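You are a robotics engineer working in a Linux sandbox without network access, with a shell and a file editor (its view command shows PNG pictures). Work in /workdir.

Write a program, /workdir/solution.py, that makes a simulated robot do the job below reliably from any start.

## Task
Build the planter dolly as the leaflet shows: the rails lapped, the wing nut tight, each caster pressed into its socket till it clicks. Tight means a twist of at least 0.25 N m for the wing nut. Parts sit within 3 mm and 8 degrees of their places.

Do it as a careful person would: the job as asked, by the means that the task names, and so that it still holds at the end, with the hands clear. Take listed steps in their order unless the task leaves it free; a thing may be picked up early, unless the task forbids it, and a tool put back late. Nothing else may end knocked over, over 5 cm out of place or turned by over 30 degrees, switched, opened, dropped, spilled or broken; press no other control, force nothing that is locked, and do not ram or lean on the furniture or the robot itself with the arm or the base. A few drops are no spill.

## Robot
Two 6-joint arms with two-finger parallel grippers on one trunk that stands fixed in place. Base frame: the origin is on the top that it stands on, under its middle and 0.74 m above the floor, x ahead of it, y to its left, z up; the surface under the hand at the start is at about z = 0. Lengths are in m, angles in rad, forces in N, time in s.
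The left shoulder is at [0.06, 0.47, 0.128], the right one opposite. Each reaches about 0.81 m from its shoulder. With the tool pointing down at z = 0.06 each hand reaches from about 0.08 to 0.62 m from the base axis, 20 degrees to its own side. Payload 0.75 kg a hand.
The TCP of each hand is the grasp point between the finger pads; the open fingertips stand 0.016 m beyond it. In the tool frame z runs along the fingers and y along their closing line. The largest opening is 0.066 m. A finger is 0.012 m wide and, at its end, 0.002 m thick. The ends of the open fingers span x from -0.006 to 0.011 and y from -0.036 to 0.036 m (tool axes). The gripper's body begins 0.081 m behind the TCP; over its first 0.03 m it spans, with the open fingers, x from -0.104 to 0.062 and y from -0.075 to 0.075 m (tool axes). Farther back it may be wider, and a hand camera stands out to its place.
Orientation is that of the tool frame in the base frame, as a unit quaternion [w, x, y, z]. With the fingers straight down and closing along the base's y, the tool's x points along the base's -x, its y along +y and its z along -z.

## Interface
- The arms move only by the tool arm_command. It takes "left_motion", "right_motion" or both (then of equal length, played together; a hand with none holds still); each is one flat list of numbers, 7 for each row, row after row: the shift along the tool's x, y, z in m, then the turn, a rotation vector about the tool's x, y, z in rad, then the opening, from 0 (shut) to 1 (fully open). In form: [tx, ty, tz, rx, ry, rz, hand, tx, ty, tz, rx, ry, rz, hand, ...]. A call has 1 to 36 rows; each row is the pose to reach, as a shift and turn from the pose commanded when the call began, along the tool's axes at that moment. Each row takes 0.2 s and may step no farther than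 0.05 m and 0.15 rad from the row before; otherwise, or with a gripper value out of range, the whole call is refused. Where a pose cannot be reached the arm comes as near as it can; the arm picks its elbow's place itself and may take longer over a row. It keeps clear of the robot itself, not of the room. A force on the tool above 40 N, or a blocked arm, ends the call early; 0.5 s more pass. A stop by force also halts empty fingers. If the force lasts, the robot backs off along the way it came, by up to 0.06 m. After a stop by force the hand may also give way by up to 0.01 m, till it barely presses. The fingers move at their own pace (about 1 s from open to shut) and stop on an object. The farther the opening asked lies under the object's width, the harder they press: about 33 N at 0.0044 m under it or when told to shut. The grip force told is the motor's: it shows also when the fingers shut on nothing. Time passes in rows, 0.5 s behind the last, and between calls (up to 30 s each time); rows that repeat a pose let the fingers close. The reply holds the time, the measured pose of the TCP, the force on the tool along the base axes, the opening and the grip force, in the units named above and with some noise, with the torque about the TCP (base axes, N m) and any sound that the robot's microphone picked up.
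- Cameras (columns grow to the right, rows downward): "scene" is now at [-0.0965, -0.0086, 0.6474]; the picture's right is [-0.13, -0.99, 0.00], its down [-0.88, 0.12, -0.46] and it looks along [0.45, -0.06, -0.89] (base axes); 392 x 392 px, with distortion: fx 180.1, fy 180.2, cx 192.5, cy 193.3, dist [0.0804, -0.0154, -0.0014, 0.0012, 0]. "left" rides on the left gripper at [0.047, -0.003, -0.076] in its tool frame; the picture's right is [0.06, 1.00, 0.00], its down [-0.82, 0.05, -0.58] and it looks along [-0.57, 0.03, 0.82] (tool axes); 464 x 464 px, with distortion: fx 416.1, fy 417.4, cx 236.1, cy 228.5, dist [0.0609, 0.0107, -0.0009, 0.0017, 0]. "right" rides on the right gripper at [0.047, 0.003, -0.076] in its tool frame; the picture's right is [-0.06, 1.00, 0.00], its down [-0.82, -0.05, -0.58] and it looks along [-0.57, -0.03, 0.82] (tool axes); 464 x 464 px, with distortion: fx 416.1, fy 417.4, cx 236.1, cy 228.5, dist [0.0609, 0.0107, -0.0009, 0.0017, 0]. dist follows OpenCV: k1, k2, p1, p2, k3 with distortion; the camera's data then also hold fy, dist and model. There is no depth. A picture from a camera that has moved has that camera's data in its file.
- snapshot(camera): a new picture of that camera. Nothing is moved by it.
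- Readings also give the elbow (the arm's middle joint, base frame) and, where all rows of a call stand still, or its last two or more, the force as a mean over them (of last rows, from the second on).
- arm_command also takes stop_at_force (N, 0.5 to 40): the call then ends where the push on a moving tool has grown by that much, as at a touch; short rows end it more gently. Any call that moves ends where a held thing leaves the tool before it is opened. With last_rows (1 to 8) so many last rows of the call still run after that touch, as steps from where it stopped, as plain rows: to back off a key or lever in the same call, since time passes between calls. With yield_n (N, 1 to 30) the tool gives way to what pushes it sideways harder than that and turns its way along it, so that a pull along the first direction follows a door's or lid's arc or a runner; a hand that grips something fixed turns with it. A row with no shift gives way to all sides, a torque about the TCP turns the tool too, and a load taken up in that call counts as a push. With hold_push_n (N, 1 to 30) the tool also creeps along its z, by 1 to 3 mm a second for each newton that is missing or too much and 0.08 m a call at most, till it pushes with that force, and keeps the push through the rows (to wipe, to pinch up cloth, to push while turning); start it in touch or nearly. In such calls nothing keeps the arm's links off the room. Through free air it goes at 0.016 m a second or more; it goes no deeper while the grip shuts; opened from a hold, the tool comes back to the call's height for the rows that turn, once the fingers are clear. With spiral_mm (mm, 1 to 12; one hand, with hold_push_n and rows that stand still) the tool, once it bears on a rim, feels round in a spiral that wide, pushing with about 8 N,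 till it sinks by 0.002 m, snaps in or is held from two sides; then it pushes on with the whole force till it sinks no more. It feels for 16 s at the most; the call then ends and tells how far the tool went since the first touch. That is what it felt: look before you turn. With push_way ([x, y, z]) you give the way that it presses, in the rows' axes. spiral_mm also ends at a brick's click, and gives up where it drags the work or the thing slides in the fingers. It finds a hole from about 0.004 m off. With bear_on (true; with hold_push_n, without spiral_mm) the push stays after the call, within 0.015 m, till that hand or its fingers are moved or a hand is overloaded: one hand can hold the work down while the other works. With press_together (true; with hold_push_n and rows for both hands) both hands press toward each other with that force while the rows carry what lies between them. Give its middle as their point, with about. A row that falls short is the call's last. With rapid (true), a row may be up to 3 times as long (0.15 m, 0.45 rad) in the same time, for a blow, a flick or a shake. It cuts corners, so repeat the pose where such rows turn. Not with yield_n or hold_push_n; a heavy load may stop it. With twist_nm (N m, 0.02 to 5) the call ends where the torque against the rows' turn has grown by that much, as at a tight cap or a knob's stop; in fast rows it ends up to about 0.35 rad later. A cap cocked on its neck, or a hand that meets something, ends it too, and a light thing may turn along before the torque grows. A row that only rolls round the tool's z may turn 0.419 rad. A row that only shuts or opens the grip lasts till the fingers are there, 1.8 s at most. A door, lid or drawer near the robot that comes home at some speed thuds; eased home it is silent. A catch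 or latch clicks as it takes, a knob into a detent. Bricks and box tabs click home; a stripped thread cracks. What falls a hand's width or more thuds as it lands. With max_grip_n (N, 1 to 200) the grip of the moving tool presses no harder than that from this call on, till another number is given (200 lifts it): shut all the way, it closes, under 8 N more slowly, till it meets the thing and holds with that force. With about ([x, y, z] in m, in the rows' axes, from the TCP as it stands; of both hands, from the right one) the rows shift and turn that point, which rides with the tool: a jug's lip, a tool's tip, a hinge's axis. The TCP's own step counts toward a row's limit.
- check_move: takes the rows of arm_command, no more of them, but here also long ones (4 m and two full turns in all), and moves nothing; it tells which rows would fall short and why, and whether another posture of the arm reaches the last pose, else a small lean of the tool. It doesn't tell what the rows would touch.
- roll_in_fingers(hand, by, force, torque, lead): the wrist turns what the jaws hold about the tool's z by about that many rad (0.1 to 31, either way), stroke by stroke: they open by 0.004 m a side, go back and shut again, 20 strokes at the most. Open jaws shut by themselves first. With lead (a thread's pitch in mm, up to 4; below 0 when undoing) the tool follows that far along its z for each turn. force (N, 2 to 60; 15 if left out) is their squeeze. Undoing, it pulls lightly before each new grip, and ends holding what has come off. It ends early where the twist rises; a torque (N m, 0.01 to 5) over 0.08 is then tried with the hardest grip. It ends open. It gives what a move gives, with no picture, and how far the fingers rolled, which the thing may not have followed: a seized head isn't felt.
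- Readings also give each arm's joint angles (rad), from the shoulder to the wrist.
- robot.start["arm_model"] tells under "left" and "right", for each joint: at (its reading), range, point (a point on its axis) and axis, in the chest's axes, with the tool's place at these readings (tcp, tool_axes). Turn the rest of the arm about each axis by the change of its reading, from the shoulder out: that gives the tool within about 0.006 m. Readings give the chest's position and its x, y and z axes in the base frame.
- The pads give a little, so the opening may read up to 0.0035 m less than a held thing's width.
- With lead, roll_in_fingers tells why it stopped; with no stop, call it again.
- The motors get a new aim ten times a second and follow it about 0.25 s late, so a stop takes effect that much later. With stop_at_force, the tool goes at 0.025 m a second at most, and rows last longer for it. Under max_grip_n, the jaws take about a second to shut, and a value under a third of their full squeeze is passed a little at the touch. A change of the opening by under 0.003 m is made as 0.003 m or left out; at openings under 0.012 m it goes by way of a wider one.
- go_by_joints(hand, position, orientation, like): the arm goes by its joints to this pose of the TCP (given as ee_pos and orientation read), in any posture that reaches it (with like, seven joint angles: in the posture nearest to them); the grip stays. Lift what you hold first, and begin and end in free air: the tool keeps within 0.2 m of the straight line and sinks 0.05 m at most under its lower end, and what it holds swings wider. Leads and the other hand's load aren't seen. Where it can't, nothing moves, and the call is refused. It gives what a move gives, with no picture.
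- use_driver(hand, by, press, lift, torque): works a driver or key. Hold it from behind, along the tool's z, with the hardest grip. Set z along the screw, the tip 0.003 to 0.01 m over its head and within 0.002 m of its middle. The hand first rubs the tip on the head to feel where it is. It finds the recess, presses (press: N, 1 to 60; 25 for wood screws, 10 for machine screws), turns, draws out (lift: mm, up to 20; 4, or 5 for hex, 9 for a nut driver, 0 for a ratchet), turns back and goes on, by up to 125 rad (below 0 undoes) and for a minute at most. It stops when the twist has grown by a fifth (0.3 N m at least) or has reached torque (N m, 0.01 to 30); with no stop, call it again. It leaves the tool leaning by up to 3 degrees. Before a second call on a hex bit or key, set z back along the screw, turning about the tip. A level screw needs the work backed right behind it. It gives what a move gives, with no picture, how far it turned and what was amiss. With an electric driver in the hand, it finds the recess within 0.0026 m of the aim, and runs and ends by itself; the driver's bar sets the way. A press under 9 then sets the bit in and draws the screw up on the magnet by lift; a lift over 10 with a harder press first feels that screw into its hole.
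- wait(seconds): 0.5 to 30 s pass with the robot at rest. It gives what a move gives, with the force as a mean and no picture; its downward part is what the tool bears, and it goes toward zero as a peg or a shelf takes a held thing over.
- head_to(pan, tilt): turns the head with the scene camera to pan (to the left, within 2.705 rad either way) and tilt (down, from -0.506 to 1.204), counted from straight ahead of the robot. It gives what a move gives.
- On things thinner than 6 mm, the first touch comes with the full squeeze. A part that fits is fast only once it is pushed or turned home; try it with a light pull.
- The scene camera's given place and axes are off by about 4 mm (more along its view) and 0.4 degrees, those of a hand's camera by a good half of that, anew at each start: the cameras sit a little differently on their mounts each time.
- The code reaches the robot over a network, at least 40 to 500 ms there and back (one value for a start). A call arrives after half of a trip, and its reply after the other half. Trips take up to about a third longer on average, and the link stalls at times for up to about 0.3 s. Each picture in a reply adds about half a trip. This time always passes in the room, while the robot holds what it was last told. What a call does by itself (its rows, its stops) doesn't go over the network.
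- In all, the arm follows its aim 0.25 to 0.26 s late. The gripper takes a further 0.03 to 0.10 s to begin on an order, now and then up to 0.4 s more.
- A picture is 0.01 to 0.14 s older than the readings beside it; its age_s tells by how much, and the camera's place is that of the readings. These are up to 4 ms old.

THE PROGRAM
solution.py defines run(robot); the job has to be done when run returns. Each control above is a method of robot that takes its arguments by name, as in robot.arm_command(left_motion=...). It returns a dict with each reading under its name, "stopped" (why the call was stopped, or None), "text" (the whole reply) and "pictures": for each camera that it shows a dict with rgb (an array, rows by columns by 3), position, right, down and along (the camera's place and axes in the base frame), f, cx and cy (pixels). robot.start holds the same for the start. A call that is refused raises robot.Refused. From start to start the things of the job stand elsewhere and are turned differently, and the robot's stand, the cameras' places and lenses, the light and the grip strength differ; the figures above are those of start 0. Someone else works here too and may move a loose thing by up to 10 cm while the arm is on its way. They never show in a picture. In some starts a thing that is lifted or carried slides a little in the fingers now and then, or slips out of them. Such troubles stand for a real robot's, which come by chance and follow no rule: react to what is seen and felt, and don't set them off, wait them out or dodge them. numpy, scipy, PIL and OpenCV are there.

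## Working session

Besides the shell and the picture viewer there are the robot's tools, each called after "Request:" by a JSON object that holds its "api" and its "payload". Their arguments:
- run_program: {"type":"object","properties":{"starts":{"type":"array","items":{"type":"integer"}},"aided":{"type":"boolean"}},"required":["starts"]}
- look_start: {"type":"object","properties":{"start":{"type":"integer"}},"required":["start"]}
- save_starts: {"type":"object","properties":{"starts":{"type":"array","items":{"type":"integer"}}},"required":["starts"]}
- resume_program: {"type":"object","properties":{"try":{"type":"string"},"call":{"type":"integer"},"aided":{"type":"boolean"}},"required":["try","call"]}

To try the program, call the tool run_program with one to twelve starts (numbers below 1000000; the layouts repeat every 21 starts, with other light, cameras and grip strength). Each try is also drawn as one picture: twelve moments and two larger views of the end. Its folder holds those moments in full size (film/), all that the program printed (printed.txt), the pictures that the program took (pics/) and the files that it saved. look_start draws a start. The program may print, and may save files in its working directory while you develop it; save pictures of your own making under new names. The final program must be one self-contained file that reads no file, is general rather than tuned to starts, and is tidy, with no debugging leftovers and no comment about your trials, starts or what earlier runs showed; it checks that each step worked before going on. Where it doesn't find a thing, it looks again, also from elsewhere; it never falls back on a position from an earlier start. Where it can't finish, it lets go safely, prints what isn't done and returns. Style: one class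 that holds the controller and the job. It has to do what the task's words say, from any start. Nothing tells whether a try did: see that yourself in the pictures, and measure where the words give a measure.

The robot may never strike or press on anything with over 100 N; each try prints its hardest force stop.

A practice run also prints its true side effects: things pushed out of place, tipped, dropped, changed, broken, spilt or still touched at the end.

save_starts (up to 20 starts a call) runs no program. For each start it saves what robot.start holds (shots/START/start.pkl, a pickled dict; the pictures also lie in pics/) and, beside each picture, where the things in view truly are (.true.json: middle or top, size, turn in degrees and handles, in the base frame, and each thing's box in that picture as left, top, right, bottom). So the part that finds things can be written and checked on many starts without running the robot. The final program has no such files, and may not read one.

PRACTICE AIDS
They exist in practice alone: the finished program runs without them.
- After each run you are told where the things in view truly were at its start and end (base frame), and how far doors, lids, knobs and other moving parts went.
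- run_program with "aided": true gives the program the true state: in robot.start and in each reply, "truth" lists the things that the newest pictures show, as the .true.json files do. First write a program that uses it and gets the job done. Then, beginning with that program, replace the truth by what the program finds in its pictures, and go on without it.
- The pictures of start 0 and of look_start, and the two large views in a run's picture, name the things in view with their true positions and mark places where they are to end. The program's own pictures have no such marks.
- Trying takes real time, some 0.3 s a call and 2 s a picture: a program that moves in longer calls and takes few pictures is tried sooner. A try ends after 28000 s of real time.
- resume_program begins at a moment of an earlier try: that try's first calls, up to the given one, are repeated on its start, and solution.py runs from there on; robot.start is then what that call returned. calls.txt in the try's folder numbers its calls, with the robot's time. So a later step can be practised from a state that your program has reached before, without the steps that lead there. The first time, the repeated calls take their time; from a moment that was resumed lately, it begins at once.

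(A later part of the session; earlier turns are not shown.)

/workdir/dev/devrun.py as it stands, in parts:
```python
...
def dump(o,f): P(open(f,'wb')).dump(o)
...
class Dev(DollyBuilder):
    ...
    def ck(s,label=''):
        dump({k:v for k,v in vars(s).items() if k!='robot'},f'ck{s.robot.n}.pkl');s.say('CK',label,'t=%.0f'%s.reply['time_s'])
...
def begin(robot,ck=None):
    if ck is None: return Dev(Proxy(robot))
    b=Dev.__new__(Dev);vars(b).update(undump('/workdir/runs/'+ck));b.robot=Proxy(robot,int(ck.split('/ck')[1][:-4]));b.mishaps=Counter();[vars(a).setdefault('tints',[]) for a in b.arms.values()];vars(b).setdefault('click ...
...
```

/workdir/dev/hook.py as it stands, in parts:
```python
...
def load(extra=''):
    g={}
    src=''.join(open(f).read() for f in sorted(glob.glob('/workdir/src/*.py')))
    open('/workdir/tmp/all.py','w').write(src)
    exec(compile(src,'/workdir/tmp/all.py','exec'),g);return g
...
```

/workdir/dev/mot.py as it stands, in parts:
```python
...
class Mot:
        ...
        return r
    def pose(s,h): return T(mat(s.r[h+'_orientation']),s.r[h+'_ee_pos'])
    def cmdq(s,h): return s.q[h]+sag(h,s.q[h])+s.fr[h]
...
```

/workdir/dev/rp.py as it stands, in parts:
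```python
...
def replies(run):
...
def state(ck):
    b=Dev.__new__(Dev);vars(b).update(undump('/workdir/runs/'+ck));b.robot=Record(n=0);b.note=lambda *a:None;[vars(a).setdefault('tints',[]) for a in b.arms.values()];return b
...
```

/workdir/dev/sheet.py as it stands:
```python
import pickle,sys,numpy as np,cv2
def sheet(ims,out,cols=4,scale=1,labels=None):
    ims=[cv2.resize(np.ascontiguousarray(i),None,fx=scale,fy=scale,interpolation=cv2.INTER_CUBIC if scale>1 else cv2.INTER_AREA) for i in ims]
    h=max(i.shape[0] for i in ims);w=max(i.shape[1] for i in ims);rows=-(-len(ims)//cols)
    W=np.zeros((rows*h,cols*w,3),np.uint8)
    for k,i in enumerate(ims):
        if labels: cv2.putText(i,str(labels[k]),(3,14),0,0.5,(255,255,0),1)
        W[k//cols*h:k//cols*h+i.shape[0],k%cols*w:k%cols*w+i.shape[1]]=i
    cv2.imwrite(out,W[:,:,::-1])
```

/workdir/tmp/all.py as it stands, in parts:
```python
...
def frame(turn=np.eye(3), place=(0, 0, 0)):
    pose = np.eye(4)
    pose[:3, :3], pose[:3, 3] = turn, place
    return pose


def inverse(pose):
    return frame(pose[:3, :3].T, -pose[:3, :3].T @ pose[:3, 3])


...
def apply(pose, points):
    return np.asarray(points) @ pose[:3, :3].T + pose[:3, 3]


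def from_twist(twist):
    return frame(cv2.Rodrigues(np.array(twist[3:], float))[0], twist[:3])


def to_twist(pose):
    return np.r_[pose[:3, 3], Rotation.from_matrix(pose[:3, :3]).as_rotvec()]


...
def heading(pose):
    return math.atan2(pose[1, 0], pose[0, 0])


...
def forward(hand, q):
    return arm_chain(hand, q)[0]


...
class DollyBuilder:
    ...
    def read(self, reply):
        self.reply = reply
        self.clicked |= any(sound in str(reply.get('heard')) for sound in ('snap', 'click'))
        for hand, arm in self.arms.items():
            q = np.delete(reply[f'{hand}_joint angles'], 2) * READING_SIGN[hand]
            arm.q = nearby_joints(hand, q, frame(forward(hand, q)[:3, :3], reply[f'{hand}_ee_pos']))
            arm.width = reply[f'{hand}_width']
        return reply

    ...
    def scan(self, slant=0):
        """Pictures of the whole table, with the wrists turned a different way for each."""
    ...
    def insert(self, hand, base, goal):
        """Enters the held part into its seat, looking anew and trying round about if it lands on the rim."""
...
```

```bash
cd /workdir; cat src/80*.py src/85*.py src/90*.py
```

```text
    # ------------------------------------------------------------ picking and placing

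    def reachable(self, hand, pose):
        q = self.joints(hand, pose, -0.03)
        if q is None:
            raise RuntimeError(f'the {hand} arm does not reach that far')
        return q

    def pick(self, item, way):
        """Takes a part the planned way, having seen that it is still there."""
        hand, grasp, arm = way.hand, way.grasp, self.arms[way.hand]
        label = inverse(item.pose) @ way.pose

        def aim(back):
            return item.pose @ label @ grasp.pose @ frame(place=(0, 0, -back))

        self.mishaps[hand, id(grasp)] += 1
        arm.opening = opening_for(grasp.width + 2 * JAW_GAP)
        self.travel(hand, self.reachable(hand, aim(BACK_OFF)))
        self.confirm(item, self.look(hand))
        self.glide(hand, aim(16 * MM))
        self.settle(hand, grasp.spot, apply(aim(16 * MM), grasp.spot), 2 * MM, 2)
        self.glide(hand, aim(3 * MM))
        item.pose = item.pose @ label
        self.shut_on(hand, item, grasp, 0.9 * MM)
        self.mishaps[hand, id(grasp)] -= 1

    def shut_on(self, hand, item, grasp, tolerance):
        """Centres the open jaws on a part and shuts them."""
        arm = self.arms[hand]
        if self.settle(hand, grasp.spot, apply(item.pose @ grasp.pose, grasp.spot), tolerance) > 5 * MM:
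            raise RuntimeError(f'the fingers do not get round the {item.kind.name}')
        self.set_jaws(hand, 0)
        self.note('shut', hand, to_twist(inverse(item.pose @ grasp.pose) @ self.tool(hand)), arm.width * 1000)
        if abs(arm.width - grasp.width) > GRIP_TOLERANCE:
            raise RuntimeError(f'the fingers missed the {item.kind.name}')
        arm.held, arm.grasp, arm.grip = item, grasp, inverse(self.tool(hand)) @ item.pose
        arm.grip[1, 3] -= apply(arm.grip @ grasp.pose, grasp.spot)[1]

    def hover(self, hand, goal, lift):
        """The tool pose that holds the part this high over its goal."""
        return shifted(goal @ inverse(self.arms[hand].grip), UP * lift)

    def let_go(self, hand, height=HOVER):
        """Opens the jaws and draws the hand straight up."""
        arm = self.arms[hand]
        arm.held = None
        self.set_jaws(hand, arm.width + 2 * JAW_GAP)
        self.lift(hand, height)

    def lift(self, hand, height):
        points = self.moving_points(hand)
        path = self.raised(hand, self.arms[hand].q, apply(self.tool(hand), points)[:, 2].min() + height, points)
        if path and len(path) > 1:
            self.follow(hand, path[1:])

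    def put_down(self, hand, goal):
        """Sets the held part down on a level top."""
        arm, item = self.arms[hand], self.arms[hand].held
        self.travel(hand, self.reachable(hand, self.hover(hand, goal, HOVER)))
        self.check_grip(hand, self.look(hand))
        self.glide(hand, self.hover(hand, goal, 10 * MM))
        self.glide(hand, self.hover(hand, goal, 3 * MM))
        self.settle(hand, arm.grip[:3, 3], goal[:3, 3], 1.0 * MM, 2)
        self.note('down', hand, to_twist(inverse(goal) @ self.tool(hand) @ arm.grip))
        item.pose = shifted(goal, (self.tool(hand) @ arm.grip - goal)[:3, 3] * [1, 1, 0])
        self.let_go(hand)

    def fetch(self, items, goals, grasps=None):
        """Gets one of these parts into a hand so that it can go to one of the goals; returns that hand and goal."""
        for _ in range(5):
            item, (pick, place, direct) = self.first_plan(items, goals, grasps)
            self.pick(item, pick)
            if direct:
                return place.hand, place.pose
            self.put_down(place.hand, place.pose)
            items = [item]
        raise RuntimeError(f'no good hold on the {item.kind.name} was found')

    def first_plan(self, items, goals, grasps):
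        for item in items[:-1]:
            with suppress(RuntimeError):
                return item, self.plan(item, goals, grasps)
        return items[-1], self.plan(items[-1], goals, grasps)

    # ------------------------------------------------------------ fitting parts together

    def line_up(self, hand, base, seat, way_in):
        """Looks at the held part and at its seat on the base, from a pose that shows both; returns the seat's pose."""
        goal = base.pose @ seat
        over = self.hover(hand, goal, way_in.travel + HOVER)
        mouth = frame(place=apply(goal, way_in.tip) + UP * way_in.travel)
        ring = np.array([apply(turn, (radius * MM, 0, 2 * MM)) for turn in spun(mouth, 12) for radius in (10, 20)])
        ahead, left = unit(np.cross(over[:3, 1], UP)), over[:3, 1]
        options = [self.joints(hand, shifted(over, x * ahead + y * left + z * UP)) for x in np.arange(-3, 4) * 0.02
                   for y in (0, *both_ways(0.04, 0.06, 0.08)) for z in (0, 0.03)]
        options = self.free_poses(hand, [q for q in options if q is not None], 8 * MM)
        self.travel(hand, min(options, default=self.reachable(hand, over), key=lambda q: 2.5 * apart(
            self.tool(hand, q), over)[0] - self.visible_share(hand, q, ring, base)))
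        view = self.look(hand)
        self.check_grip(hand, view)
        seen = self.confirm(base, view, mouth[:3, 3])
        return shifted(base.pose @ seat, UP * (apply(seen @ inverse(base.pose), mouth[:3, 3]) - mouth[:3, 3]))

    def descend(self, hand, point, start, distance):
        """Lowers a point of the tool from over start, till that far below it or till a light touch stops it.

        Round about start it hardly sinks while it is off the line. Returns how far below start it has got.
        """
        offset, lead = apply(self.tool(hand), point) - start, 0
        while -offset[2] < distance - 0.5 * MM and lead < 14 * MM and not self.reply['stopped']:
            depth = -offset[2]
            astray = abs(depth) < 3 * MM and distance > 0 and np.linalg.norm(offset[:2]) > 0.8 * MM
            step = 0.7 * MM if astray else min(3 * MM, distance + MM - depth)
            if depth < 4 * MM:
                offset = self.nudge(hand, point, start - UP * (depth + step), stride=2 * MM, slack=CREEP)
                offset[2] -= depth + step
            else:
                self.glide(hand, shifted(self.tool(hand), -UP * step), stride=2 * MM)
                offset = apply(self.tool(hand), point) - start
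            short = depth + step + offset[2]
            lead = max(lead + short, 0) if short > 0.3 * step else 0
            self.note('feed', offset * 1000, np.array(self.reply[f'{hand}_contact_force']), lead * 1000)
            if short > 0.5 * step and lead > 2.5 * MM and self.reply[f'{hand}_contact_force'][2] > TOUCH_FORCE:
                break
        self.ease(hand, min(lead, 7 * MM) + MM)
        return -offset[2]

    def feed(self, hand, goal, way_in):
        """Lowers the held part into its seat as far as it slides with a light touch; returns how far it is in."""
        tip = apply(self.arms[hand].grip, way_in.tip)
        mouth = apply(goal, way_in.tip) + UP * way_in.travel
        for gap in (25 * MM, 10 * MM):
            self.glide(hand, self.hover(hand, goal, way_in.travel + gap))
        self.nudge(hand, tip, mouth + UP * 7 * MM)
        self.settle(hand, tip, mouth + UP * 4 * MM, 0.7 * MM, 4)
        return self.descend(hand, tip, mouth, way_in.travel)

    def insert(self, hand, base, goal):
        """Enters the held part into its seat, looking anew and trying round about if it lands on the rim."""
        item, seat = self.arms[hand].held, inverse(base.pose) @ goal
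        way_in = ENTRIES[item.kind.name]
        for x, y, turn in RETRIES:
            goal = self.line_up(hand, base, seat, way_in) @ frame(rz(turn * DEG))
            depth = self.feed(hand, shifted(goal, rz(heading(self.tool(hand))) @ [x * MM, y * MM, 0]), way_in)
            self.note('insert', item.kind.name, x, y, depth * 1000, (goal - base.pose @ seat)[2, 3] * 1000)
            if depth > way_in.safe:
                item.built, item.pose = True, base.pose @ seat
                return depth
        raise RuntimeError(f'the {item.kind.name} does not go in')

    def press(self, item):
        """Presses a part with the fingertips, harder and harder; True once it is down, or has clicked if it is a caster."""
        ways = self.stances([shifted(item.pose, UP * 16 * MM)], PRESSES[item.kind.name], self.rooms([item]), True)
        if not ways:
            raise RuntimeError(f'there is no room to press the {item.kind.name}')
        hand, grasp, arm = ways[0].hand, ways[0].grasp, self.arms[ways[0].hand]
        self.mishaps[hand, id(grasp)] += 1
        aim = item.pose @ grasp.pose
        arm.opening = opening_for(40 * MM)
        self.travel(hand, self.reachable(hand, shifted(aim, UP * HOVER)))
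        top = apply(aim, grasp.spot)
        shown = self.lapped() if item.kind is CROSS_RAIL else item
        seen = self.located(shown, self.look(hand), SEATED_SPREAD, top, swing=0.5 if item.kind is CASTER else 0.1)
        if seen is None:
            raise RuntimeError(f'the {item.kind.name} is not in its seat')
        aside = (apply(seen @ inverse(shown.pose), top) - top) * [1, 1, 0]
        top, arm.opening = top + aside, opening_for(grasp.width)
        self.glide(hand, shifted(aim, aside + UP * 22 * MM))
        self.settle(hand, grasp.spot, top + UP * 17 * MM, 1.2 * MM, 3)
        self.descend(hand, grasp.spot, top, 0)
        for force in range(10, 32, 3) if item.kind is CASTER else range(7, 20, 3):
            self.bear(hand, force)
            height = (apply(self.tool(hand), grasp.spot) - top)[2]
            home = self.clicked if item.kind is CASTER else abs(height) < SEAT_TOLERANCE
            self.note('press', force, (apply(self.tool(hand), grasp.spot) - top) * 1000, np.array(self.reply[f'{hand}_contact_force']), self.clicked, bool(self.reply['stopped']))
            if home or self.reply['stopped'] or height < -2 * SEAT_TOLERANCE:
                break
        self.lift(hand, HOVER)
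        self.mishaps[hand, id(grasp)] -= home
        return home

    # ------------------------------------------------------------ the wing nut

    def regrip_nut(self, hand, nut, home):
        """Opens the jaws, turns the wrist back, sees where nut and dolly are now, and takes the nut again."""
        arm = self.arms[hand]
        nut.pose = frame(rz(heading(self.tool(hand) @ arm.grip)), nut.pose[:3, 3])
        arm.held = None
        self.relax(hand)
        self.set_jaws(hand, NUT_SWING)
        sunk = (nut.pose @ arm.grasp.pose - self.tool(hand))[2, 3]
        if sunk > 2 * MM:
            self.glide(hand, shifted(self.tool(hand), UP * sunk))
        starts = [(self.joints(hand, nut.pose @ grasp.pose, -0.03), grasp) for grasp in NUT_TURNING]
        starts = [(q, grasp) for q, grasp in starts if q is not None]
        if not starts:
            raise RuntimeError(f'the {hand} arm does not reach the wing nut')
        q, grasp = min(starts, key=lambda start: start[0][5])
        self.follow(hand, [q])
        view = self.look(hand)
        self.confirm(self.lapped(), view, nut.pose[:3, 3], 0.5)
        seen = self.located(nut, view, (0.0003, 0.0003, 0.002, 0.001, 0.001, 0.2), stray=0, swing=0.6)
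        if seen is not None:
            nut.pose = frame(rz(heading(seen)), (*nut.pose[:2, 3], max((seen[2, 3] + nut.pose[2, 3]) / 2, RAIL_TOP)))
        homeward = np.clip((home - nut.pose[:3, 3]) * [0.2, 0.2, 0], -0.7 * MM, 0.7 * MM)
        self.shut_on(hand, thing(NUT, shifted(nut.pose, homeward)), grasp, 1.3 * MM)

    def stroke(self, hand, nut, readings):
        """Turns the nut as far as the wrist goes, in short steps where it bites; True once the twist shows it tight.

        The hand bears down meanwhile, so that the dolly does not turn along. The readings so far tell the
        wrist's own friction.
        """
        arm, twists, wary = self.arms[hand], [0.0], 0
        while arm.q[5] < STROKE_END + (0.2 if wary else -0.05) and self.tool(hand)[2, 3] - FINGERTIP > RAIL_TOP + 1.5 * MM:
            begun = arm.q[5]
            if wary:
                self.bear(hand, 13, 0.05)
            else:
                stride = 0.06 if nut.pose[2, 3] < RAIL_TOP + 3.5 * MM else 0.3
                self.bear(hand, 7, min(27 * stride, STROKE_END - begun), stride, twist_nm=0.12)
            nut.pose[2, 3] = max(nut.pose[2, 3] - NUT_PITCH * (arm.q[5] - begun) / (2 * math.pi), RAIL_TOP)
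            readings.append(self.reply[f'{hand}_moment'][2])
            twists.append(readings[-1] - np.clip(np.median(readings), 0.05, 0.25))
            self.note('stroke', arm.q[5], self.tool(hand)[:3, 3] * 1000, nut.pose[2, 3] * 1000, twists[-1], arm.width * 1000)
            wary = 2 if self.reply['stopped'] or twists[-1] > 0.13 else max(wary - 1, 0)
            if min(twists[-2:]) > NUT_TWIST or min(twists[-5:]) > 0.75 * NUT_TWIST:
                return True
        return False

    def tighten(self, nut):
        """Runs the nut down the bolt by half turns, and tightens it."""
        hand = next((hand for hand, arm in self.arms.items() if arm.held), None)
        if hand is None:
            ways = self.stances([nut.pose], NUT_TURNING, self.rooms([nut]), True)
            if not ways:
                raise RuntimeError('there is no room to turn the wing nut')
            hand = ways[0].hand
            self.pick(nut, ways[0])
        home, readings = nut.pose[:3, 3].copy(), [0.08] * 9
        for _ in range(24):
            if self.stroke(hand, nut, readings):
                break
            self.regrip_nut(hand, nut, home)
        else:
            raise RuntimeError('the wing nut does not get tight')
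        nut.pose = frame(rz(heading(self.tool(hand) @ self.arms[hand].grip)), nut.pose[:3, 3])
        self.relax(hand)
        self.let_go(hand)
        if nut.pose[2, 3] > RAIL_TOP + 2.5 * MM:
            raise RuntimeError('the wing nut is stuck above the rail')

    # ------------------------------------------------------------ the job

    def rails(self):
        """Both rails, where they are or are to be on the dolly."""
        bolt, cross = (self.first(of_kind) for of_kind in RAILS)
        bolt = bolt if bolt.built else thing(BOLT_RAIL, self.site)
        return [bolt, cross if cross.built else thing(CROSS_RAIL, bolt.pose @ LAPPED)]

    def lapped(self):
        """Both rails as one thing."""
        return Record(kind=FRAME, pose=self.first(BOLT_RAIL).pose, built=True, done=True)

    def seats(self, of_kind):
        """The free places for parts of a kind, each with the part that it lies on."""
        rails = self.rails()
        if of_kind is CROSS_RAIL:
            return [(rails[0], pose) for pose in spun(rails[1].pose, 2)]
        if of_kind is NUT:
            return [(rails[0], pose) for pose in spun(shifted(rails[0].pose, UP * RAIL_TOP), 12)]
        places = [(rail, rail.pose @ frame(place=(x, 0, RAIL_TOP - SOCKET_NECK)))
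                  for rail in rails for x in (-HOLE_SPAN, HOLE_SPAN)]
        if of_kind is CASTER:
            sockets = self.parts(SOCKET, True) or [thing(SOCKET, pose) for _, pose in places]
            places = [(socket, shifted(socket.pose, UP * SOCKET_HEIGHT)) for socket in sockets]
        return [(base, turned) for base, pose in places for turned in spun(pose)
                if all(apart(item.pose, pose)[0] > 0.05 for item in self.parts(of_kind, True))]

    def parts(self, of_kind, built):
        """The parts of a kind that are on the dolly, or are not; the nearest to it first."""
        parts = [item for item in self.things if item.kind is of_kind and item.built == built]
        return sorted(parts, key=lambda item: np.linalg.norm(middle_of(item) - self.site[:3, 3]))

    def choose_site(self):
        rooms = self.rooms([item for item in self.things if item.kind.name in GRASPS])
        for self.site in self.sites():
            wanted = [(spun(rail.pose, 2), GRASPS[rail.kind.name]) for rail in self.rails()]
            wanted += [([pose], NUT_TURNING) for _, pose in self.seats(NUT)[:6]]
            wanted += [([pose], PRESSES[CASTER.name]) for _, pose in self.seats(CASTER)[::24]]
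            if all(self.stances(poses, grasps, rooms, False) for poses, grasps in wanted):
                return
        raise RuntimeError('there is no room for the dolly')

    def clear_site(self, rail):
        """Moves aside the loose parts that lie where this rail is to go, or that the dolly would shut in."""
        kept = widened(height_map([rail]), SITE_MARGIN - 4 * MM)
        dolly = self.rails() + [thing(CASTER, pose) for _, pose in self.seats(CASTER)[::6]]
        for item in self.things:
            if item.kind.name not in GRASPS or item.built or item.kind is rail.kind:
                continue
            in_the_way = kept[cell_of(apply(item.pose, item.kind.shape.skin))].any()
            if not in_the_way and item.kind not in RAILS:
                before, after = (self.stances(same_looking(item), GRASPS[item.kind.name], self.rooms([item], added), True)
                                 for added in ([], dolly if item.kind is CASTER else dolly[:2]))
                in_the_way = before and (not after or after[0].cost > before[0].cost + 3)
            if in_the_way:
                goals = [pose for _, pose in self.seats(item.kind)]
                pick, place, _ = self.plan(item, goals, aside=True)
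                self.pick(item, pick)
                self.put_down(place.hand, place.pose)

    def lay_bolt_rail(self):
        rail = self.first(BOLT_RAIL)
        self.choose_site()
        self.clear_site(self.rails()[0])
        if apart(rail.pose, self.site)[0] > 2 * MM or abs(wrap(heading(rail.pose) - heading(self.site), math.pi)) > DEG:
            self.put_down(*self.fetch([rail], spun(self.site, 2)))
        rail.built = True

    def stand_up_nut(self, nut):
        """Sets the nut upright on a rail, where the fingers can take it from above."""
        spots = [rail.pose @ frame(place=(x, 0, RAIL_TOP)) for rail in self.rails() for x in (-0.07, 0.07)]
        rooms = self.rooms([nut])
        goals = [pose for spot in spots for pose in spun(spot, 12) if self.stances([pose], NUT_TURNING, rooms, True)]
        if not goals:
            raise RuntimeError('there is no room to stand the wing nut up')
        self.put_down(*self.fetch([nut], goals))

    def mount(self, of_kind):
        """Takes a loose part of this kind and enters it into a free seat."""
        items = self.parts(of_kind, False)
        if not items:
            raise RuntimeError(f'a {of_kind.name} is missing')
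        if of_kind is CROSS_RAIL:
            self.clear_site(self.rails()[1])
        if of_kind is NUT and items[0].pose[2, 2] < 0.9:
            self.stand_up_nut(items[0])
        seats = [(base, inverse(base.pose) @ pose, pose) for base, pose in self.seats(of_kind)]
        hand, goal = self.fetch(items, [pose for *_, pose in seats], NUT_TURNING if of_kind is NUT else None)
        base, seat, _ = next(entry for entry in seats if entry[2] is goal)
        item, self.clicked = self.arms[hand].held, False
        depth = self.insert(hand, base, base.pose @ seat)
        if of_kind is NUT:
            item.pose[2, 3] = BOLT_TOP - depth
        else:
            item.done = of_kind is SOCKET and depth > SOCKET_NECK - SEAT_TOLERANCE
            self.let_go(hand)

    def fasten(self, item):
        """Makes a part that sits on the dolly fast, and checks that it is home."""
        if item.kind is NUT:
            self.tighten(item)
            item.done = True
            if not self.find_dolly(self.views_of(item.pose[:3, 3], 0.33, 0)):
                raise RuntimeError('the dolly is not where it was')
        elif not (item.kind is CASTER and self.clicked) and not self.press(item):
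            item.built = item.kind is CASTER
            raise RuntimeError(f'the {item.kind.name} is not home in its seat')
        item.done = True

    def advance(self):
        """Does the next step of the leaflet; False if there is none left."""
        if not self.first(BOLT_RAIL).built:
            self.lay_bolt_rail()
            return True
        for of_kind in STEPS:
            for item in self.parts(of_kind, True):
                if not item.done:
                    self.fasten(item)
                    return True
            if len(self.parts(of_kind, True)) < of_kind.count:
                self.mount(of_kind)
                return True
        return False

    def free_hands(self):
        """Puts down what a hand still holds, and lifts the hands clear."""
        for hand, arm in self.arms.items():
            if arm.held and not arm.held.built:
                rooms = self.rooms()
                layovers = itertools.islice(self.layovers(arm.held, self.site[:3, 3], [hand]), 80)
                ways = (way for poses in layovers for way in self.stances(poses, [arm.grasp], rooms, False, [hand]))
                with suppress(RuntimeError, StopIteration):
                    self.put_down(hand, next(ways).pose)
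            if self.tool(hand)[2, 3] < 0.15:
                self.let_go(hand, 0.1)

    def build(self):
        """The whole job. After a setback the table is surveyed anew, and the work goes on from what is there."""
        troubles, setbacks = (RuntimeError, self.robot.Refused), Counter()
        while max(setbacks.values(), default=0) < SETBACKS:
            try:
                self.survey()
                while self.advance():
                    pass
                break
            except troubles as trouble:
                print(f'Setback: {trouble}')
                setbacks[sum(item.done for item in self.things)] += 1
                with suppress(*troubles):
                    self.free_hands()
        for hand in HANDS:
            with suppress(*troubles):
                self.park(hand)
        counts = {k.name: k.count - sum(item.kind is k and item.done for item in self.things) for k in STEPS}
        undone = ', '.join(f'{count} x {name}' for name, count in counts.items() if count)
        print(f'Not fitted: {undone}' if undone else 'The dolly is built.')


def run(robot):
    DollyBuilder(robot).build()
```

```bash
cd /workdir; cat dev/devrun.py dev/hook.py dev/rp.py dev/g8.py dev/g4.py
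```

```text
"""dev harness: checkpoints, overlays, logging"""
import sys,time,pickle,os,io,traceback
sys.path.insert(0,'/workdir/dev')
import hook
G=hook.load();globals().update(G)
np.set_printoptions(precision=2,suppress=True,linewidth=200)
def registry():
    R={}
    for n,v in G.items():
        if isinstance(v,Record) and hasattr(v,'shape'): R['k:'+v.name]=v
        if isinstance(v,list) and v and isinstance(v[0],Record) and hasattr(v[0],'spot'):
            for i,g in enumerate(v): R[f'{n}:{i}']=g
    for n,l in GRASPS.items():
        for i,g in enumerate(l): R[f'g:{n}:{i}']=g
    return R
REG=registry();IDS={id(v):k for k,v in REG.items() if k.startswith('k:')}
class P(pickle.Pickler):
    def persistent_id(s,o): return IDS.get(id(o))
class U(pickle.Unpickler):
    def persistent_load(s,k): return REG[k]
def dump(o,f): P(open(f,'wb')).dump(o)
def undump(f): return U(open(f,'rb')).load()
class Proxy:
    def __init__(s,robot,n=0): s.r=robot;s.n=n;s.start=robot.start;s.Refused=robot.Refused;s.log=open('replies.txt','w');s.truth=None
    def __getattr__(s,name):
        f=getattr(s.r,name)
        def call(**k):
            s.n+=1
            r=f(**k)
            if r.get('truth'): s.truth=r['truth']
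            opt={a:b for a,b in k.items() if 'motion' not in a}
            rows=[len(b)//7 for a,b in k.items() if 'motion' in a]
            if name!='snapshot': s.log.write(f'#{s.n} {name} {rows} {opt}\n{r.get("text")}\n');s.log.flush()
            return r
        return call
def fmt(x):
    if isinstance(x,np.ndarray) and x.shape==(6,): return '[%s mm %s deg]'%((x[:3]*1000).round(1),(x[3:]/DEG).round(1))
    if isinstance(x,float): return '%.3f'%x
    return str(x)
def overlay(view,pairs,scale=2):
    im=cv2.resize(view.rgb,None,fx=scale,fy=scale,interpolation=cv2.INTER_CUBIC)
    for model,pose,col in pairs:
        for p in edge_samples(model,pose,view,(),6).pixels: cv2.circle(im,tuple(int(round(v)) for v in (p+.5)*scale-.5),1,col,-1)
    return im
class Dev(DollyBuilder):
    def say(s,*a):
        line=' '.join([f'#{s.robot.n}',*[fmt(x) for x in a]]);open('detail.txt','a').write(line+'\n')
        if a[0] not in s.quiet: print(line,flush=True)
    quiet=('settle','feed','sighted','held','shut','down','stroke')
    def note(s,what,*a):
        if what in('sighted','held'):
            item,view,found,extra=a
            before=item.pose if what=='sighted' else view.tool@s.arms[view.hand].grip
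            d=np.r_[apply(found.pose,item.kind.shape.middle)-apply(before,item.kind.shape.middle),to_twist(found.pose@inverse(before))[3:]]
            s.say(what,item.kind.name,'score %.2f/%.2f seen %.0f'%(found.score,found.weakest,found.seen),extra,*([d] if what=='sighted' else []))
            name=f'v{s.robot.n:03d}_{what}'
            cv2.imwrite(name+'.jpg',overlay(view,[(item.kind.shape,before,(255,0,0)),(item.kind.shape,found.pose,(0,255,0))])[:,:,::-1])
            dump((hook.slim(view),item.kind,before,found.pose,[thing(o.kind,o.pose) for o in s.things if o is not item],s.arms[view.hand].width),name+'.pkl')
        else: s.say(what,*a)
    def ck(s,label=''):
        dump({k:v for k,v in vars(s).items() if k!='robot'},f'ck{s.robot.n}.pkl');s.say('CK',label,'t=%.0f'%s.reply['time_s'])
    def status(s,hand,label=''):
        r=s.reply;s.say(label,(s.tool(hand)[:3,3]*1000).round(1),'F',np.array(r[hand+'_contact_force']),'M',np.array(r[hand+'_moment']),'w %.1f'%(r[hand+'_width']*1000),r['stopped'] or '')
    def shot(s,hand,name=None):
        v=s.look(hand);cv2.imwrite(name or f'v{s.robot.n:03d}_shot.jpg',cv2.resize(v.rgb,None,fx=2,fy=2,interpolation=cv2.INTER_CUBIC)[:,:,::-1]);return v
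def begin(robot,ck=None):
    if ck is None: return Dev(Proxy(robot))
    b=Dev.__new__(Dev);vars(b).update(undump('/workdir/runs/'+ck));b.robot=Proxy(robot,int(ck.split('/ck')[1][:-4]));b.mishaps=Counter();[vars(a).setdefault('tints',[]) for a in b.arms.values()];vars(b).setdefault('clicked',False);return b
def full(robot,ck=None,until=None):
    b=begin(robot,ck);adv=lambda:DollyBuilder.advance(b);sur=lambda:DollyBuilder.survey(b)
    def advance():
        r=adv();b.ck();return r and not (until and b.first(until).done)
    def survey():
        if ck and not b.robot.__dict__.get('once'): b.robot.once=1;return
        try: sur()
        finally: b.say('survey',[(i.kind.name[:3],(middle_of(i)*1000).round().astype(int).tolist()) for i in b.things])
        b.ck()
    Dev.advance=lambda s:advance();Dev.survey=lambda s:survey()
    b.quiet=Dev.quiet+('CK','press','survey','insert')
    b.build();b.say('END t=%.0f cpu=%.0f'%(b.reply['time_s'],time.process_time()))
    return b
def rearm(b,run):
    a=undump(f'/workdir/runs/{run}/arms.pkl')
    for h in HANDS:
        for k in('given_mount','mount','correction','base'): setattr(b.arms[h],k,getattr(a[h],k))
import glob,pickle,time,os
def load(extra=''):
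    g={}
    src=''.join(open(f).read() for f in sorted(glob.glob('/workdir/src/*.py')))
    open('/workdir/tmp/all.py','w').write(src)
    exec(compile(src,'/workdir/tmp/all.py','exec'),g);return g
def slim(v):
    from types import SimpleNamespace as R
    return R(**{k:x for k,x in vars(v).items() if k in('rgb','f','centre','pinhole','pose','free','hand','mount','q','tool')})
"""offline replay of a run's pictures"""
import sys,re,json,glob;sys.path.insert(0,'/workdir/dev')
from devrun import *
from sheet import sheet
def replies(run):
    R={};n=None
    for line in open(f'/workdir/runs/{run}/replies.txt'):
        m=re.match(r'#(\d+) ',line)
        if m: n=int(m[1]);R[n]={'stopped':None};continue
        k,_,v=line.partition(': ')
        try: R[n][k]=json.loads(v)
        except Exception: R[n][k]=v.strip()
    return R
def picture(f):
    d=json.load(open(f));d['rgb']=cv2.imread(f[:-5]+'.png')[:,:,::-1].copy();return d
def views(b,run,lo,hi):
    R=replies(run);out=[]
    fs=sorted([f for f in glob.glob(f'/workdir/runs/{run}/pics/*.json') if '/000_' not in f],key=lambda f:int(f.split('/')[-1].split('_')[0]))
    ns=[int(l.split()[0]) for l in open(f'/workdir/runs/{run}/calls.txt') if 'snapshot' in l][-len(fs):]
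    for n,f in zip(ns,fs):
        hand=f.split('/')[-1][:-5].split('_')[1]
        if lo<=n<=hi and hand in HANDS and n>0:
            b.read(R[max(k for k in R if k<n)]);b.robot=Record(n=n,snapshot=lambda camera:dict(pictures={hand:picture(f)}));v=b.look(hand);v.n=n;out.append(v)
    return out
def state(ck):
    b=Dev.__new__(Dev);vars(b).update(undump('/workdir/runs/'+ck));b.robot=Record(n=0);b.note=lambda *a:None;[vars(a).setdefault('tints',[]) for a in b.arms.values()];return b
def fresh(run):
    """calibrate anew from the run's first scan"""
    R=replies(run);st=dict(pictures={h:picture(f'/workdir/runs/{run}/pics/000_{h}.json') for h in HANDS})
    s=int(run.split('start')[1]);old=undump(sorted(glob.glob(f'/workdir/runs/{run}/ck*.pkl'),key=lambda f:int(f.split('ck')[-1][:-4]))[0])
    b=Dev.__new__(Dev);vars(b).update(old);b.note=lambda *a:None;b.clicked=False
    for a in b.arms.values(): a.given_mount=a.mount=getattr(a,'given_mount',a.mount);a.correction=np.zeros(18);a.base=np.eye(4);a.tints=[]
    V=views(b,run,1,50)[:22];ok=b.calibrate(V);return b,V,old
from rp import *
for run in sys.argv[1:]:
    R=replies(run);ck=sorted(glob.glob(f'/workdir/runs/{run}/ck*.pkl'))[0];b=state(ck[14:])
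    fs=sorted([f for f in glob.glob(f'/workdir/runs/{run}/pics/*.json') if '/000_' not in f],key=lambda f:int(f.split('/')[-1].split('_')[0]))
    ns=[int(l.split()[0]) for l in open(f'/workdir/runs/{run}/calls.txt') if 'snapshot' in l][-len(fs):]
    D={h:[] for h in HANDS}
    for n,f in zip(ns,fs):
        hand=f.split('/')[-1][:-5].split('_')[1];d=json.load(open(f))
        b.read(R[max(k for k in R if k<n)]);arm=b.arms[hand]
        m=apply(inverse(forward(hand,arm.q)),d['position'])
        D[hand].append((m-arm.given_mount[:3,3])*1000)
    for h in HANDS: print(run,h,'median',np.median(D[h],0),'sd',np.std(D[h],0),'given',b.arms[h].given_mount[:3,3]*1000,'true',b.arms[h].mount[:3,3]*1000)
import re,sys,glob,numpy as np
D={}
for f in sorted(sum((glob.glob(f'runs/{p}/detail.txt') for p in sys.argv[1:]),[])):
    acc=None
    for l in open(f):
        if ' shut ' in l: acc=np.zeros(3);h=l.split()[2][0]
        m=re.search(r' held (.*) score.*\[\[(.*?)\] mm',l)
        if m and acc is not None: acc=acc+np.array(m[2].split(),float)
        m=re.search(r' insert (.*?) -?\d -?\d (\S+) (\S+)',l)
        if m: D.setdefault(m[1],[]).append((f[5:15]+h,*acc,float(m[2]),float(m[3])))
for k,L in D.items():
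    if k=='cross rail': continue
    print(k);print('; '.join('%s x%.1f z%.1f d%.1f s%.1f'%(a[0][2:3]+a[0][-2:],a[1],a[3],a[4],a[5]) for a in L))
```

```bash
cd /workdir; cat > dev/g9.py <<'E'
from rp import *
from scipy.spatial.transform import Rotation as Rot
for run in sys.argv[1:]:
    R=replies(run);ck=sorted(glob.glob(f'/workdir/runs/{run}/ck*.pkl'))[0];b=state(ck[14:])
    fs=sorted([f for f in glob.glob(f'/workdir/runs/{run}/pics/*.json') if '/000_' not in f],key=lambda f:int(f.split('/')[-1].split('_')[0]))
    ns=[int(l.split()[0]) for l in open(f'/workdir/runs/{run}/calls.txt') if 'snapshot' in l][-len(fs):]
    D={h:[] for h in HANDS}
    for n,f in zip(ns,fs):
        hand=f.split('/')[-1][:-5].split('_')[1];d=json.load(open(f))
        r=R[max(k for k in R if k<n)];b.read(r);arm=b.arms[hand]
        w,x,y,z=r[hand+'_orientation'];T=frame(Rot.from_quat([x,y,z,w]).as_matrix(),r[hand+'_ee_pos'])
        q=np.delete(r[f'{hand}_joint angles'], 2) * READING_SIGN[hand]
        F=forward(hand,q);C=frame(np.array([d['right'],d['down'],d['along']]).T,d['position'])
        D[hand].append(np.r_[apply(inverse(T),d['position'])*1000,to_twist(inverse(T)@F)*1000,(F-T)[:3,3]*1000,to_twist(inverse(T)@C)[3:]*1000,(C[:3,3]-apply(T,arm.given_mount[:3,3]))*1000,heading(T)])
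    for h in HANDS:
        A=np.array(D[h]);print(run,h,len(A));print(' med',np.median(A,0));print(' sd ',np.std(A,0))
    print(np.array(D['left'])[:30])
E
cd dev; python3 g9.py 039_start12; cat ../runs/039_start12/pics/000_left.json | head -c 900; head -30 ../runs/039_start12/replies.txt
```

```text
039_start12 left 98
 med [  47.46   -2.31  -74.83    0.07    0.02   -0.01   -0.07    0.87    0.78    0.     -0.01    0.03 -490.03 -461.04 1459.64    0.7     1.59    0.31    0.27]
 sd  [1.1  1.28 0.58 0.26 0.25 0.31 1.22 1.17 1.07 0.28 0.24 0.3  1.78 1.59 2.74 1.32 1.25 0.56 1.8 ]
039_start12 right 43
 med [  46.96    2.64  -74.71    0.06   -0.02   -0.07    0.11    0.69   -1.15   -0.01    0.02    0.02 -468.39 -497.69 1572.94    0.25    0.18    0.06   -1.05]
 sd  [0.73 0.49 0.42 0.27 0.21 0.26 1.08 1.16 1.4  0.27 0.24 0.25 1.66 1.58 3.3  0.54 0.7  0.46 1.59]
[[  45.62   -0.54  -75.08   -0.23    0.14   -0.02   -0.57    1.34    0.7     0.23    0.14   -0.01 -490.46 -461.29 1457.64    0.23    1.06    0.41   -3.14]
 [  48.06   -1.06  -74.62    0.29    0.1    -0.16   -2.38   -0.61   -0.48   -0.12    0.26    0.19 -492.42 -461.53 1460.26   -1.22    1.96    0.22    2.36]
 [  47.98   -2.15  -75.14    0.03    0.1    -0.76   -0.89    4.      1.35    0.05   -0.1     0.76 -489.22 -458.95 1462.24    0.57    2.09    0.75    1.05]
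 [  46.13   -4.07  -74.35    0.05    0.19   -0.08    0.12   -0.13   -0.72   -0.17   -0.09    0.08 -491.54 -460.46 1457.23    2.48    0.28   -0.24   -1.32]
 [  46.39   -2.03  -75.14    0.14   -0.33    0.13    0.45    2.      0.1    -0.27   -0.27   -0.04 -488.8  -459.83 1462.44   -0.33   -0.36    0.73    2.89]
 [  49.23   -1.97  -74.12   -0.34    0.27   -0.09   -1.01   -1.17    0.73    0.17   -0.4     0.05 -491.59 -461.83 1459.62    0.54    3.44   -0.15    1.31]
 [  48.61   -2.61  -74.41   -0.16    0.59    0.22   -0.05    1.97    0.98    0.12   -0.57   -0.27 -485.45 -452.55 1463.15    2.21    1.64    1.18    0.26]
 [  45.63   -4.05  -74.86    0.16    0.22    0.19    0.06    1.88   -0.74   -0.15   -0.28   -0.08 -489.86 -459.49 1457.49    2.31    0.86    0.13   -1.33]
 [  48.31   -1.    -74.61    0.32   -0.37   -0.01    1.09    2.47    2.78   -0.48    0.08    0.04 -487.92 -460.51 1462.34   -0.76    2.45    0.24    2.11]
 [  48.22   -3.33  -74.63    0.23   -0.05   -0.2    -0.17   -0.25    0.46    0.13    0.09    0.26 -489.44 -460.52 1462.28    1.77    2.26    0.76    0.26]
 [  46.76   -3.65  -74.35    0.48    0.02    0.1     0.7     2.94    0.8     0.32   -0.34    0.16 -487.62 -461.28 1463.03    2.13    0.77    0.24   -0.79]
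 [  48.24   -3.01  -74.92    0.19   -0.1    -0.66   -2.4     1.38   -0.52    0.13    0.18    0.66 -490.74 -458.98 1460.55    1.24    2.52    0.28    0.59]
 [  47.9    -1.69  -74.59    0.18   -0.26   -0.      0.54    1.39    0.53   -0.29    0.13    0.01 -490.1  -460.2  1459.84   -0.48    2.04    0.01    1.76]
 [  49.25   -2.71  -74.5     0.06   -0.42    0.05   -0.33   -0.05    3.92   -0.38    0.19   -0.05 -491.16 -461.97 1462.68    0.03    3.62   -0.06    1.25]
 [  49.45   -3.45  -74.92    0.03   -0.17    0.79    1.47   -0.49    0.76   -0.01    0.19   -0.79 -489.63 -462.33 1460.78    3.23    2.51    0.31    0.19]
 [  47.72   -1.95  -75.01   -0.38   -0.1    -0.28    0.57   -0.09    0.96   -0.03   -0.4     0.27 -491.19 -460.15 1457.2    -0.68    1.81    0.41    1.75]
 [  45.4    -2.69  -74.55   -0.41    0.01    0.57   -1.78    1.17    1.71    0.31    0.28   -0.57 -489.97 -460.26 1458.76    1.01   -0.58   -0.1    -2.45]
 [  45.74   -2.39  -74.51    0.66   -0.01   -0.27    0.07    1.33    0.32   -0.56   -0.36    0.26 -491.27 -461.38 1457.62    0.46   -0.64   -0.16   -2.61]
 [  47.42   -3.25  -74.12   -0.17   -0.02   -0.26   -0.2     0.84    1.33   -0.27   -0.14    0.08 -489.38 -461.68 1460.35    0.47    2.2     0.72    0.53]
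 [  49.08   -2.22  -76.38    0.16    0.11    0.11    1.01    1.59    3.61    0.11   -0.02   -0.19 -489.77 -461.73 1459.5     0.58    3.43   -1.43    1.23]
 [  47.14   -1.46  -73.92   -0.29    0.08    0.08   -0.34   -0.83   -0.08    0.28   -0.12   -0.09 -491.55 -461.44 1458.63   -0.96    0.95   -0.7     2.46]
 [  47.49   -1.66  -75.04    0.07   -0.27   -0.2    -0.86   -0.01    1.09   -0.22   -0.17    0.2  -491.48 -458.67 1459.67   -1.34    0.99    0.44    2.47]
 [  46.69   -1.53  -75.08    0.32    0.04    0.41   -0.82    1.36    2.39   -0.28    0.17   -0.4  -490.95 -458.33 1451.93   -0.77    0.43    0.46    2.71]
 [  46.53   -1.26  -74.75    0.12   -0.08   -0.06    1.34    1.56    1.74   -0.14   -0.02    0.06 -489.26 -461.36 1458.28   -0.52    0.6     0.13    2.72]
 [  46.57   -1.46  -74.77   -0.06   -0.39   -0.18    0.85   -0.62    1.17   -0.1    -0.38    0.17 -491.01 -461.9  1456.72   -0.65    0.43    0.15    2.73]
 [  46.66   -1.32  -74.69    0.05   -0.3    -0.49    1.46   -1.3     0.24   -0.17   -0.25    0.49 -490.79 -462.36 1455.17   -0.65    0.61    0.07    2.7 ]
 [  46.42   -1.62  -74.93   -0.11    0.4    -0.03   -1.36    1.01    0.27    0.27    0.32    0.03 -492.67 -460.13 1457.     -0.56    0.24    0.3     2.71]
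 [  46.56   -1.39  -74.55    0.16   -0.34   -0.06    0.56    0.73    0.07   -0.3    -0.23    0.06 -491.74 -461.66 1456.88   -0.58    0.52   -0.07    2.69]
 [  46.34   -1.6   -74.84   -0.06    0.09    0.31   -1.38    1.02    0.62    0.09    0.06   -0.31 -488.31 -462.07 1454.29   -0.48    0.22    0.21    2.71]
 [  46.79   -1.42  -74.77    0.17    0.33    0.28   -1.56    3.19    1.6    -0.02    0.37   -0.28 -488.49 -459.9  1459.     -0.8     0.6     0.15    2.69]]
{"position": [0.2841, 0.2563, 0.2945], "right": [-0.059, 0.9983, 0.0071], "down": [0.8209, 0.0445, 0.5693], "along": [0.568, 0.0394, -0.822], "f": 416.1, "cx": 236.1, "cy": 228.5, "fy": 417.4, "dist": [0.0609, 0.0107, -0.0009, 0.0017, 0], "model": "radial", "age_s": 0.037}#1 arm_command [24] {}
time_s: 5.7
left_ee_pos: [0.329, 0.2584, 0.2199]
left_orientation: [-0.005, 0.001, 1.0, 0.004]
left_contact_force: [-0.9, 0.3, -0.9]
left_moment: [-0.08, -0.11, 0.01]
left_width: 0.0659
left_grip_force: 0.0
left_joint angles: [0.667, -0.049, 0.0, 1.656, 0.0, 1.548, 0.663]
left_elbow: [0.0949, 0.442, 0.431]
right_ee_pos: [0.2802, -0.6176, 0.2428]
right_orientation: [0.002, 0.294, 0.956, -0.002]
right_contact_force: [6.4, -3.6, 4.2]
right_moment: [0.18, 0.11, 0.0]
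right_width: 0.0659
right_grip_force: 0.1
right_joint angles: [-0.59, -0.312, 0.0, 1.847, -0.002, 1.604, 0.005]
right_elbow: [0.031, -0.4501, 0.4319]
right joints allow a turn about the tool's z of: [2.967, -2.967]
chest position: [0.0002, 0.0, 0.128]
chest axes: [[1.0, 0.0, 0.0], [0.0, 1.0, 0.0], [0.0, 0.0, 1.0]]
head pan, tilt: [0.15, 0.983]
#2 arm_command [9] {}
time_s: 8.4
left_ee_pos: [0.3935, 0.5099, 0.2353]
left_orientation: [-0.06, 0.0, 0.998, 0.001]
left_contact_force: [-8.4, -0.1, -4.4]
left_moment: [-0.05, -0.21, 0.05]
left_width: 0.0659
left_grip_force: 0.0
```

```bash
cd /workdir; cat > dev/g10.py <<'E'
from rp import *
from scipy.optimize import least_squares
for run in sys.argv[1:]:
    R=replies(run);ck=sorted(glob.glob(f'/workdir/runs/{run}/ck*.pkl'))[0];b=state(ck[14:])
    fs=sorted([f for f in glob.glob(f'/workdir/runs/{run}/pics/*.json') if '/000_' not in f],key=lambda f:int(f.split('/')[-1].split('_')[0]))
    ns=[int(l.split()[0]) for l in open(f'/workdir/runs/{run}/calls.txt') if 'snapshot' in l][-len(fs):]
    D={h:[] for h in HANDS}
    for n,f in zip(ns,fs):
        hand=f.split('/')[-1][:-5].split('_')[1];d=json.load(open(f))
        r=R[max(k for k in R if k<n)];b.read(r);arm=b.arms[hand]
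        u,_,v=np.linalg.svd(np.array([d['right'],d['down'],d['along']]).T)
        D[hand].append((forward(hand,arm.q),frame(u@v,d['position'])))
    for h in HANDS:
        g=b.arms[h].given_mount
        def res(x):
            o=[]
            for T,C in D[h]:
                P=T@g@from_twist(x[:6]);P=frame(from_twist(x[6:])[:3,:3]@P[:3,:3],P[:3,3]+x[6:9])
                o.append(np.r_[(C-P)[:3,3],to_twist(C@inverse(P))[3:]*.2])
            return np.array(o).ravel()*1000
        s=least_squares(res,np.zeros(12),loss='soft_l1',f_scale=.3);r=s.fun.reshape(-1,6)*[1,1,1,5,5,5]
        print(run,h,'mount',(g@from_twist(s.x[:6]))[:3,3]*1000,'W',s.x[6:]*1000,'sd',r.std(0),'max',np.abs(r).max(0))
E
cd dev; python3 g10.py 039_start12 039_start11 039_start4 039_start6 039_start9 039_start15
```

```text
039_start12 left mount [ 47.15  -2.84 -75.37] W [ 1.    1.15 -0.58  0.01 -0.45  0.77] sd [0.39 0.57 0.45 1.32 1.59 2.6 ] max [ 1.31  1.66  1.69  4.21  7.4  11.64]
039_start12 right mount [ 47.28   2.85 -75.94] W [ 0.32  0.23 -1.35  0.28 -0.55  1.94] sd [0.44 0.59 0.4  1.71 1.19 2.88] max [1.26 1.64 1.52 4.6  3.18 8.61]
039_start11 left mount [ 47.2   -2.84 -75.69] W [ 1.05  0.2  -0.57 -0.74 -0.62 -0.67] sd [0.33 0.46 0.48 1.24 1.35 2.56] max [0.98 1.37 1.33 5.63 4.89 7.13]
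039_start11 right mount [ 47.38   2.89 -75.81] W [ 0.12  0.13 -0.92 -0.37 -0.66 -2.66] sd [0.45 0.67 0.34 1.79 1.2  2.5 ] max [1.05 2.25 1.01 6.99 3.9  7.78]
039_start4 left mount [ 47.35  -2.8  -75.42] W [-0.36 -1.51 -0.46  2.81  1.   -1.23] sd [0.54 0.65 0.24 1.   1.18 1.87] max [1.63 1.66 0.51 2.19 2.54 4.11]
039_start4 right mount [ 47.05   2.82 -75.53] W [-0.16 -0.04 -0.75  2.56  1.57 -0.08] sd [0.39 0.39 0.36 1.46 1.16 2.17] max [1.21 1.03 0.88 4.38 2.76 5.54]
039_start6 left mount [ 46.97  -2.68 -74.77] W [-1.24 -0.07  0.32 -1.47  0.43  2.22] sd [0.34 0.45 0.44 1.34 1.1  2.66] max [0.82 1.26 1.48 3.11 2.71 6.98]
039_start6 right mount [ 47.12   2.8  -75.83] W [-0.1   0.23 -0.9  -1.26 -0.1   0.95] sd [0.42 0.44 0.34 1.31 1.73 2.47] max [1.16 1.49 1.02 4.32 5.11 6.2 ]
039_start9 left mount [ 47.12  -2.84 -75.39] W [-1.01 -0.92 -0.43 -0.15  0.84 -0.3 ] sd [0.26 0.37 0.26 1.   0.87 1.66] max [0.67 0.98 0.61 2.23 2.03 4.84]
039_start9 right mount [ 47.24   2.85 -75.86] W [-0.26  0.16 -1.01  0.31  0.51 -0.64] sd [0.25 0.35 0.19 1.18 0.93 1.49] max [0.65 0.93 0.44 3.54 2.59 4.35]
039_start15 left mount [ 47.13  -2.74 -75.47] W [ 0.75 -1.69 -0.77  0.41  0.07 -1.71] sd [0.37 0.46 0.42 1.53 1.79 2.74] max [1.27 1.13 1.38 6.35 6.07 7.18]
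039_start15 right mount [ 47.19   2.78 -75.6 ] W [-0.14 -0.16 -1.16  0.71 -0.13 -0.94] sd [0.37 0.48 0.43 1.5  1.68 2.72] max [1.08 1.35 1.17 3.38 5.64 7.39]
```

```bash
cd /workdir; cat > solution.py <<'E'
import sys; sys.path.insert(0,'/workdir/dev')
from devrun import *
def run(robot):
    b=begin(robot);L=[]
    real=b.robot.snapshot
    def snap(camera):
        before=b.reply;r=real(camera=camera);r2=real(camera=camera)
        def strip(x): 
            y={k:v for k,v in x.items() if k!='pictures'}
            if camera in (x.get('pictures') or {}): y['pic']={k:v for k,v in x['pictures'][camera].items() if k!='rgb'}
            return y
        L.append((camera,strip(before),strip(r),strip(r2)));return r
    b.robot.snapshot=snap
    b.scan()
    pickle.dump(L,open('snaps.pkl','wb'));print(L[0][2])
E
```

```text
(no output)
```

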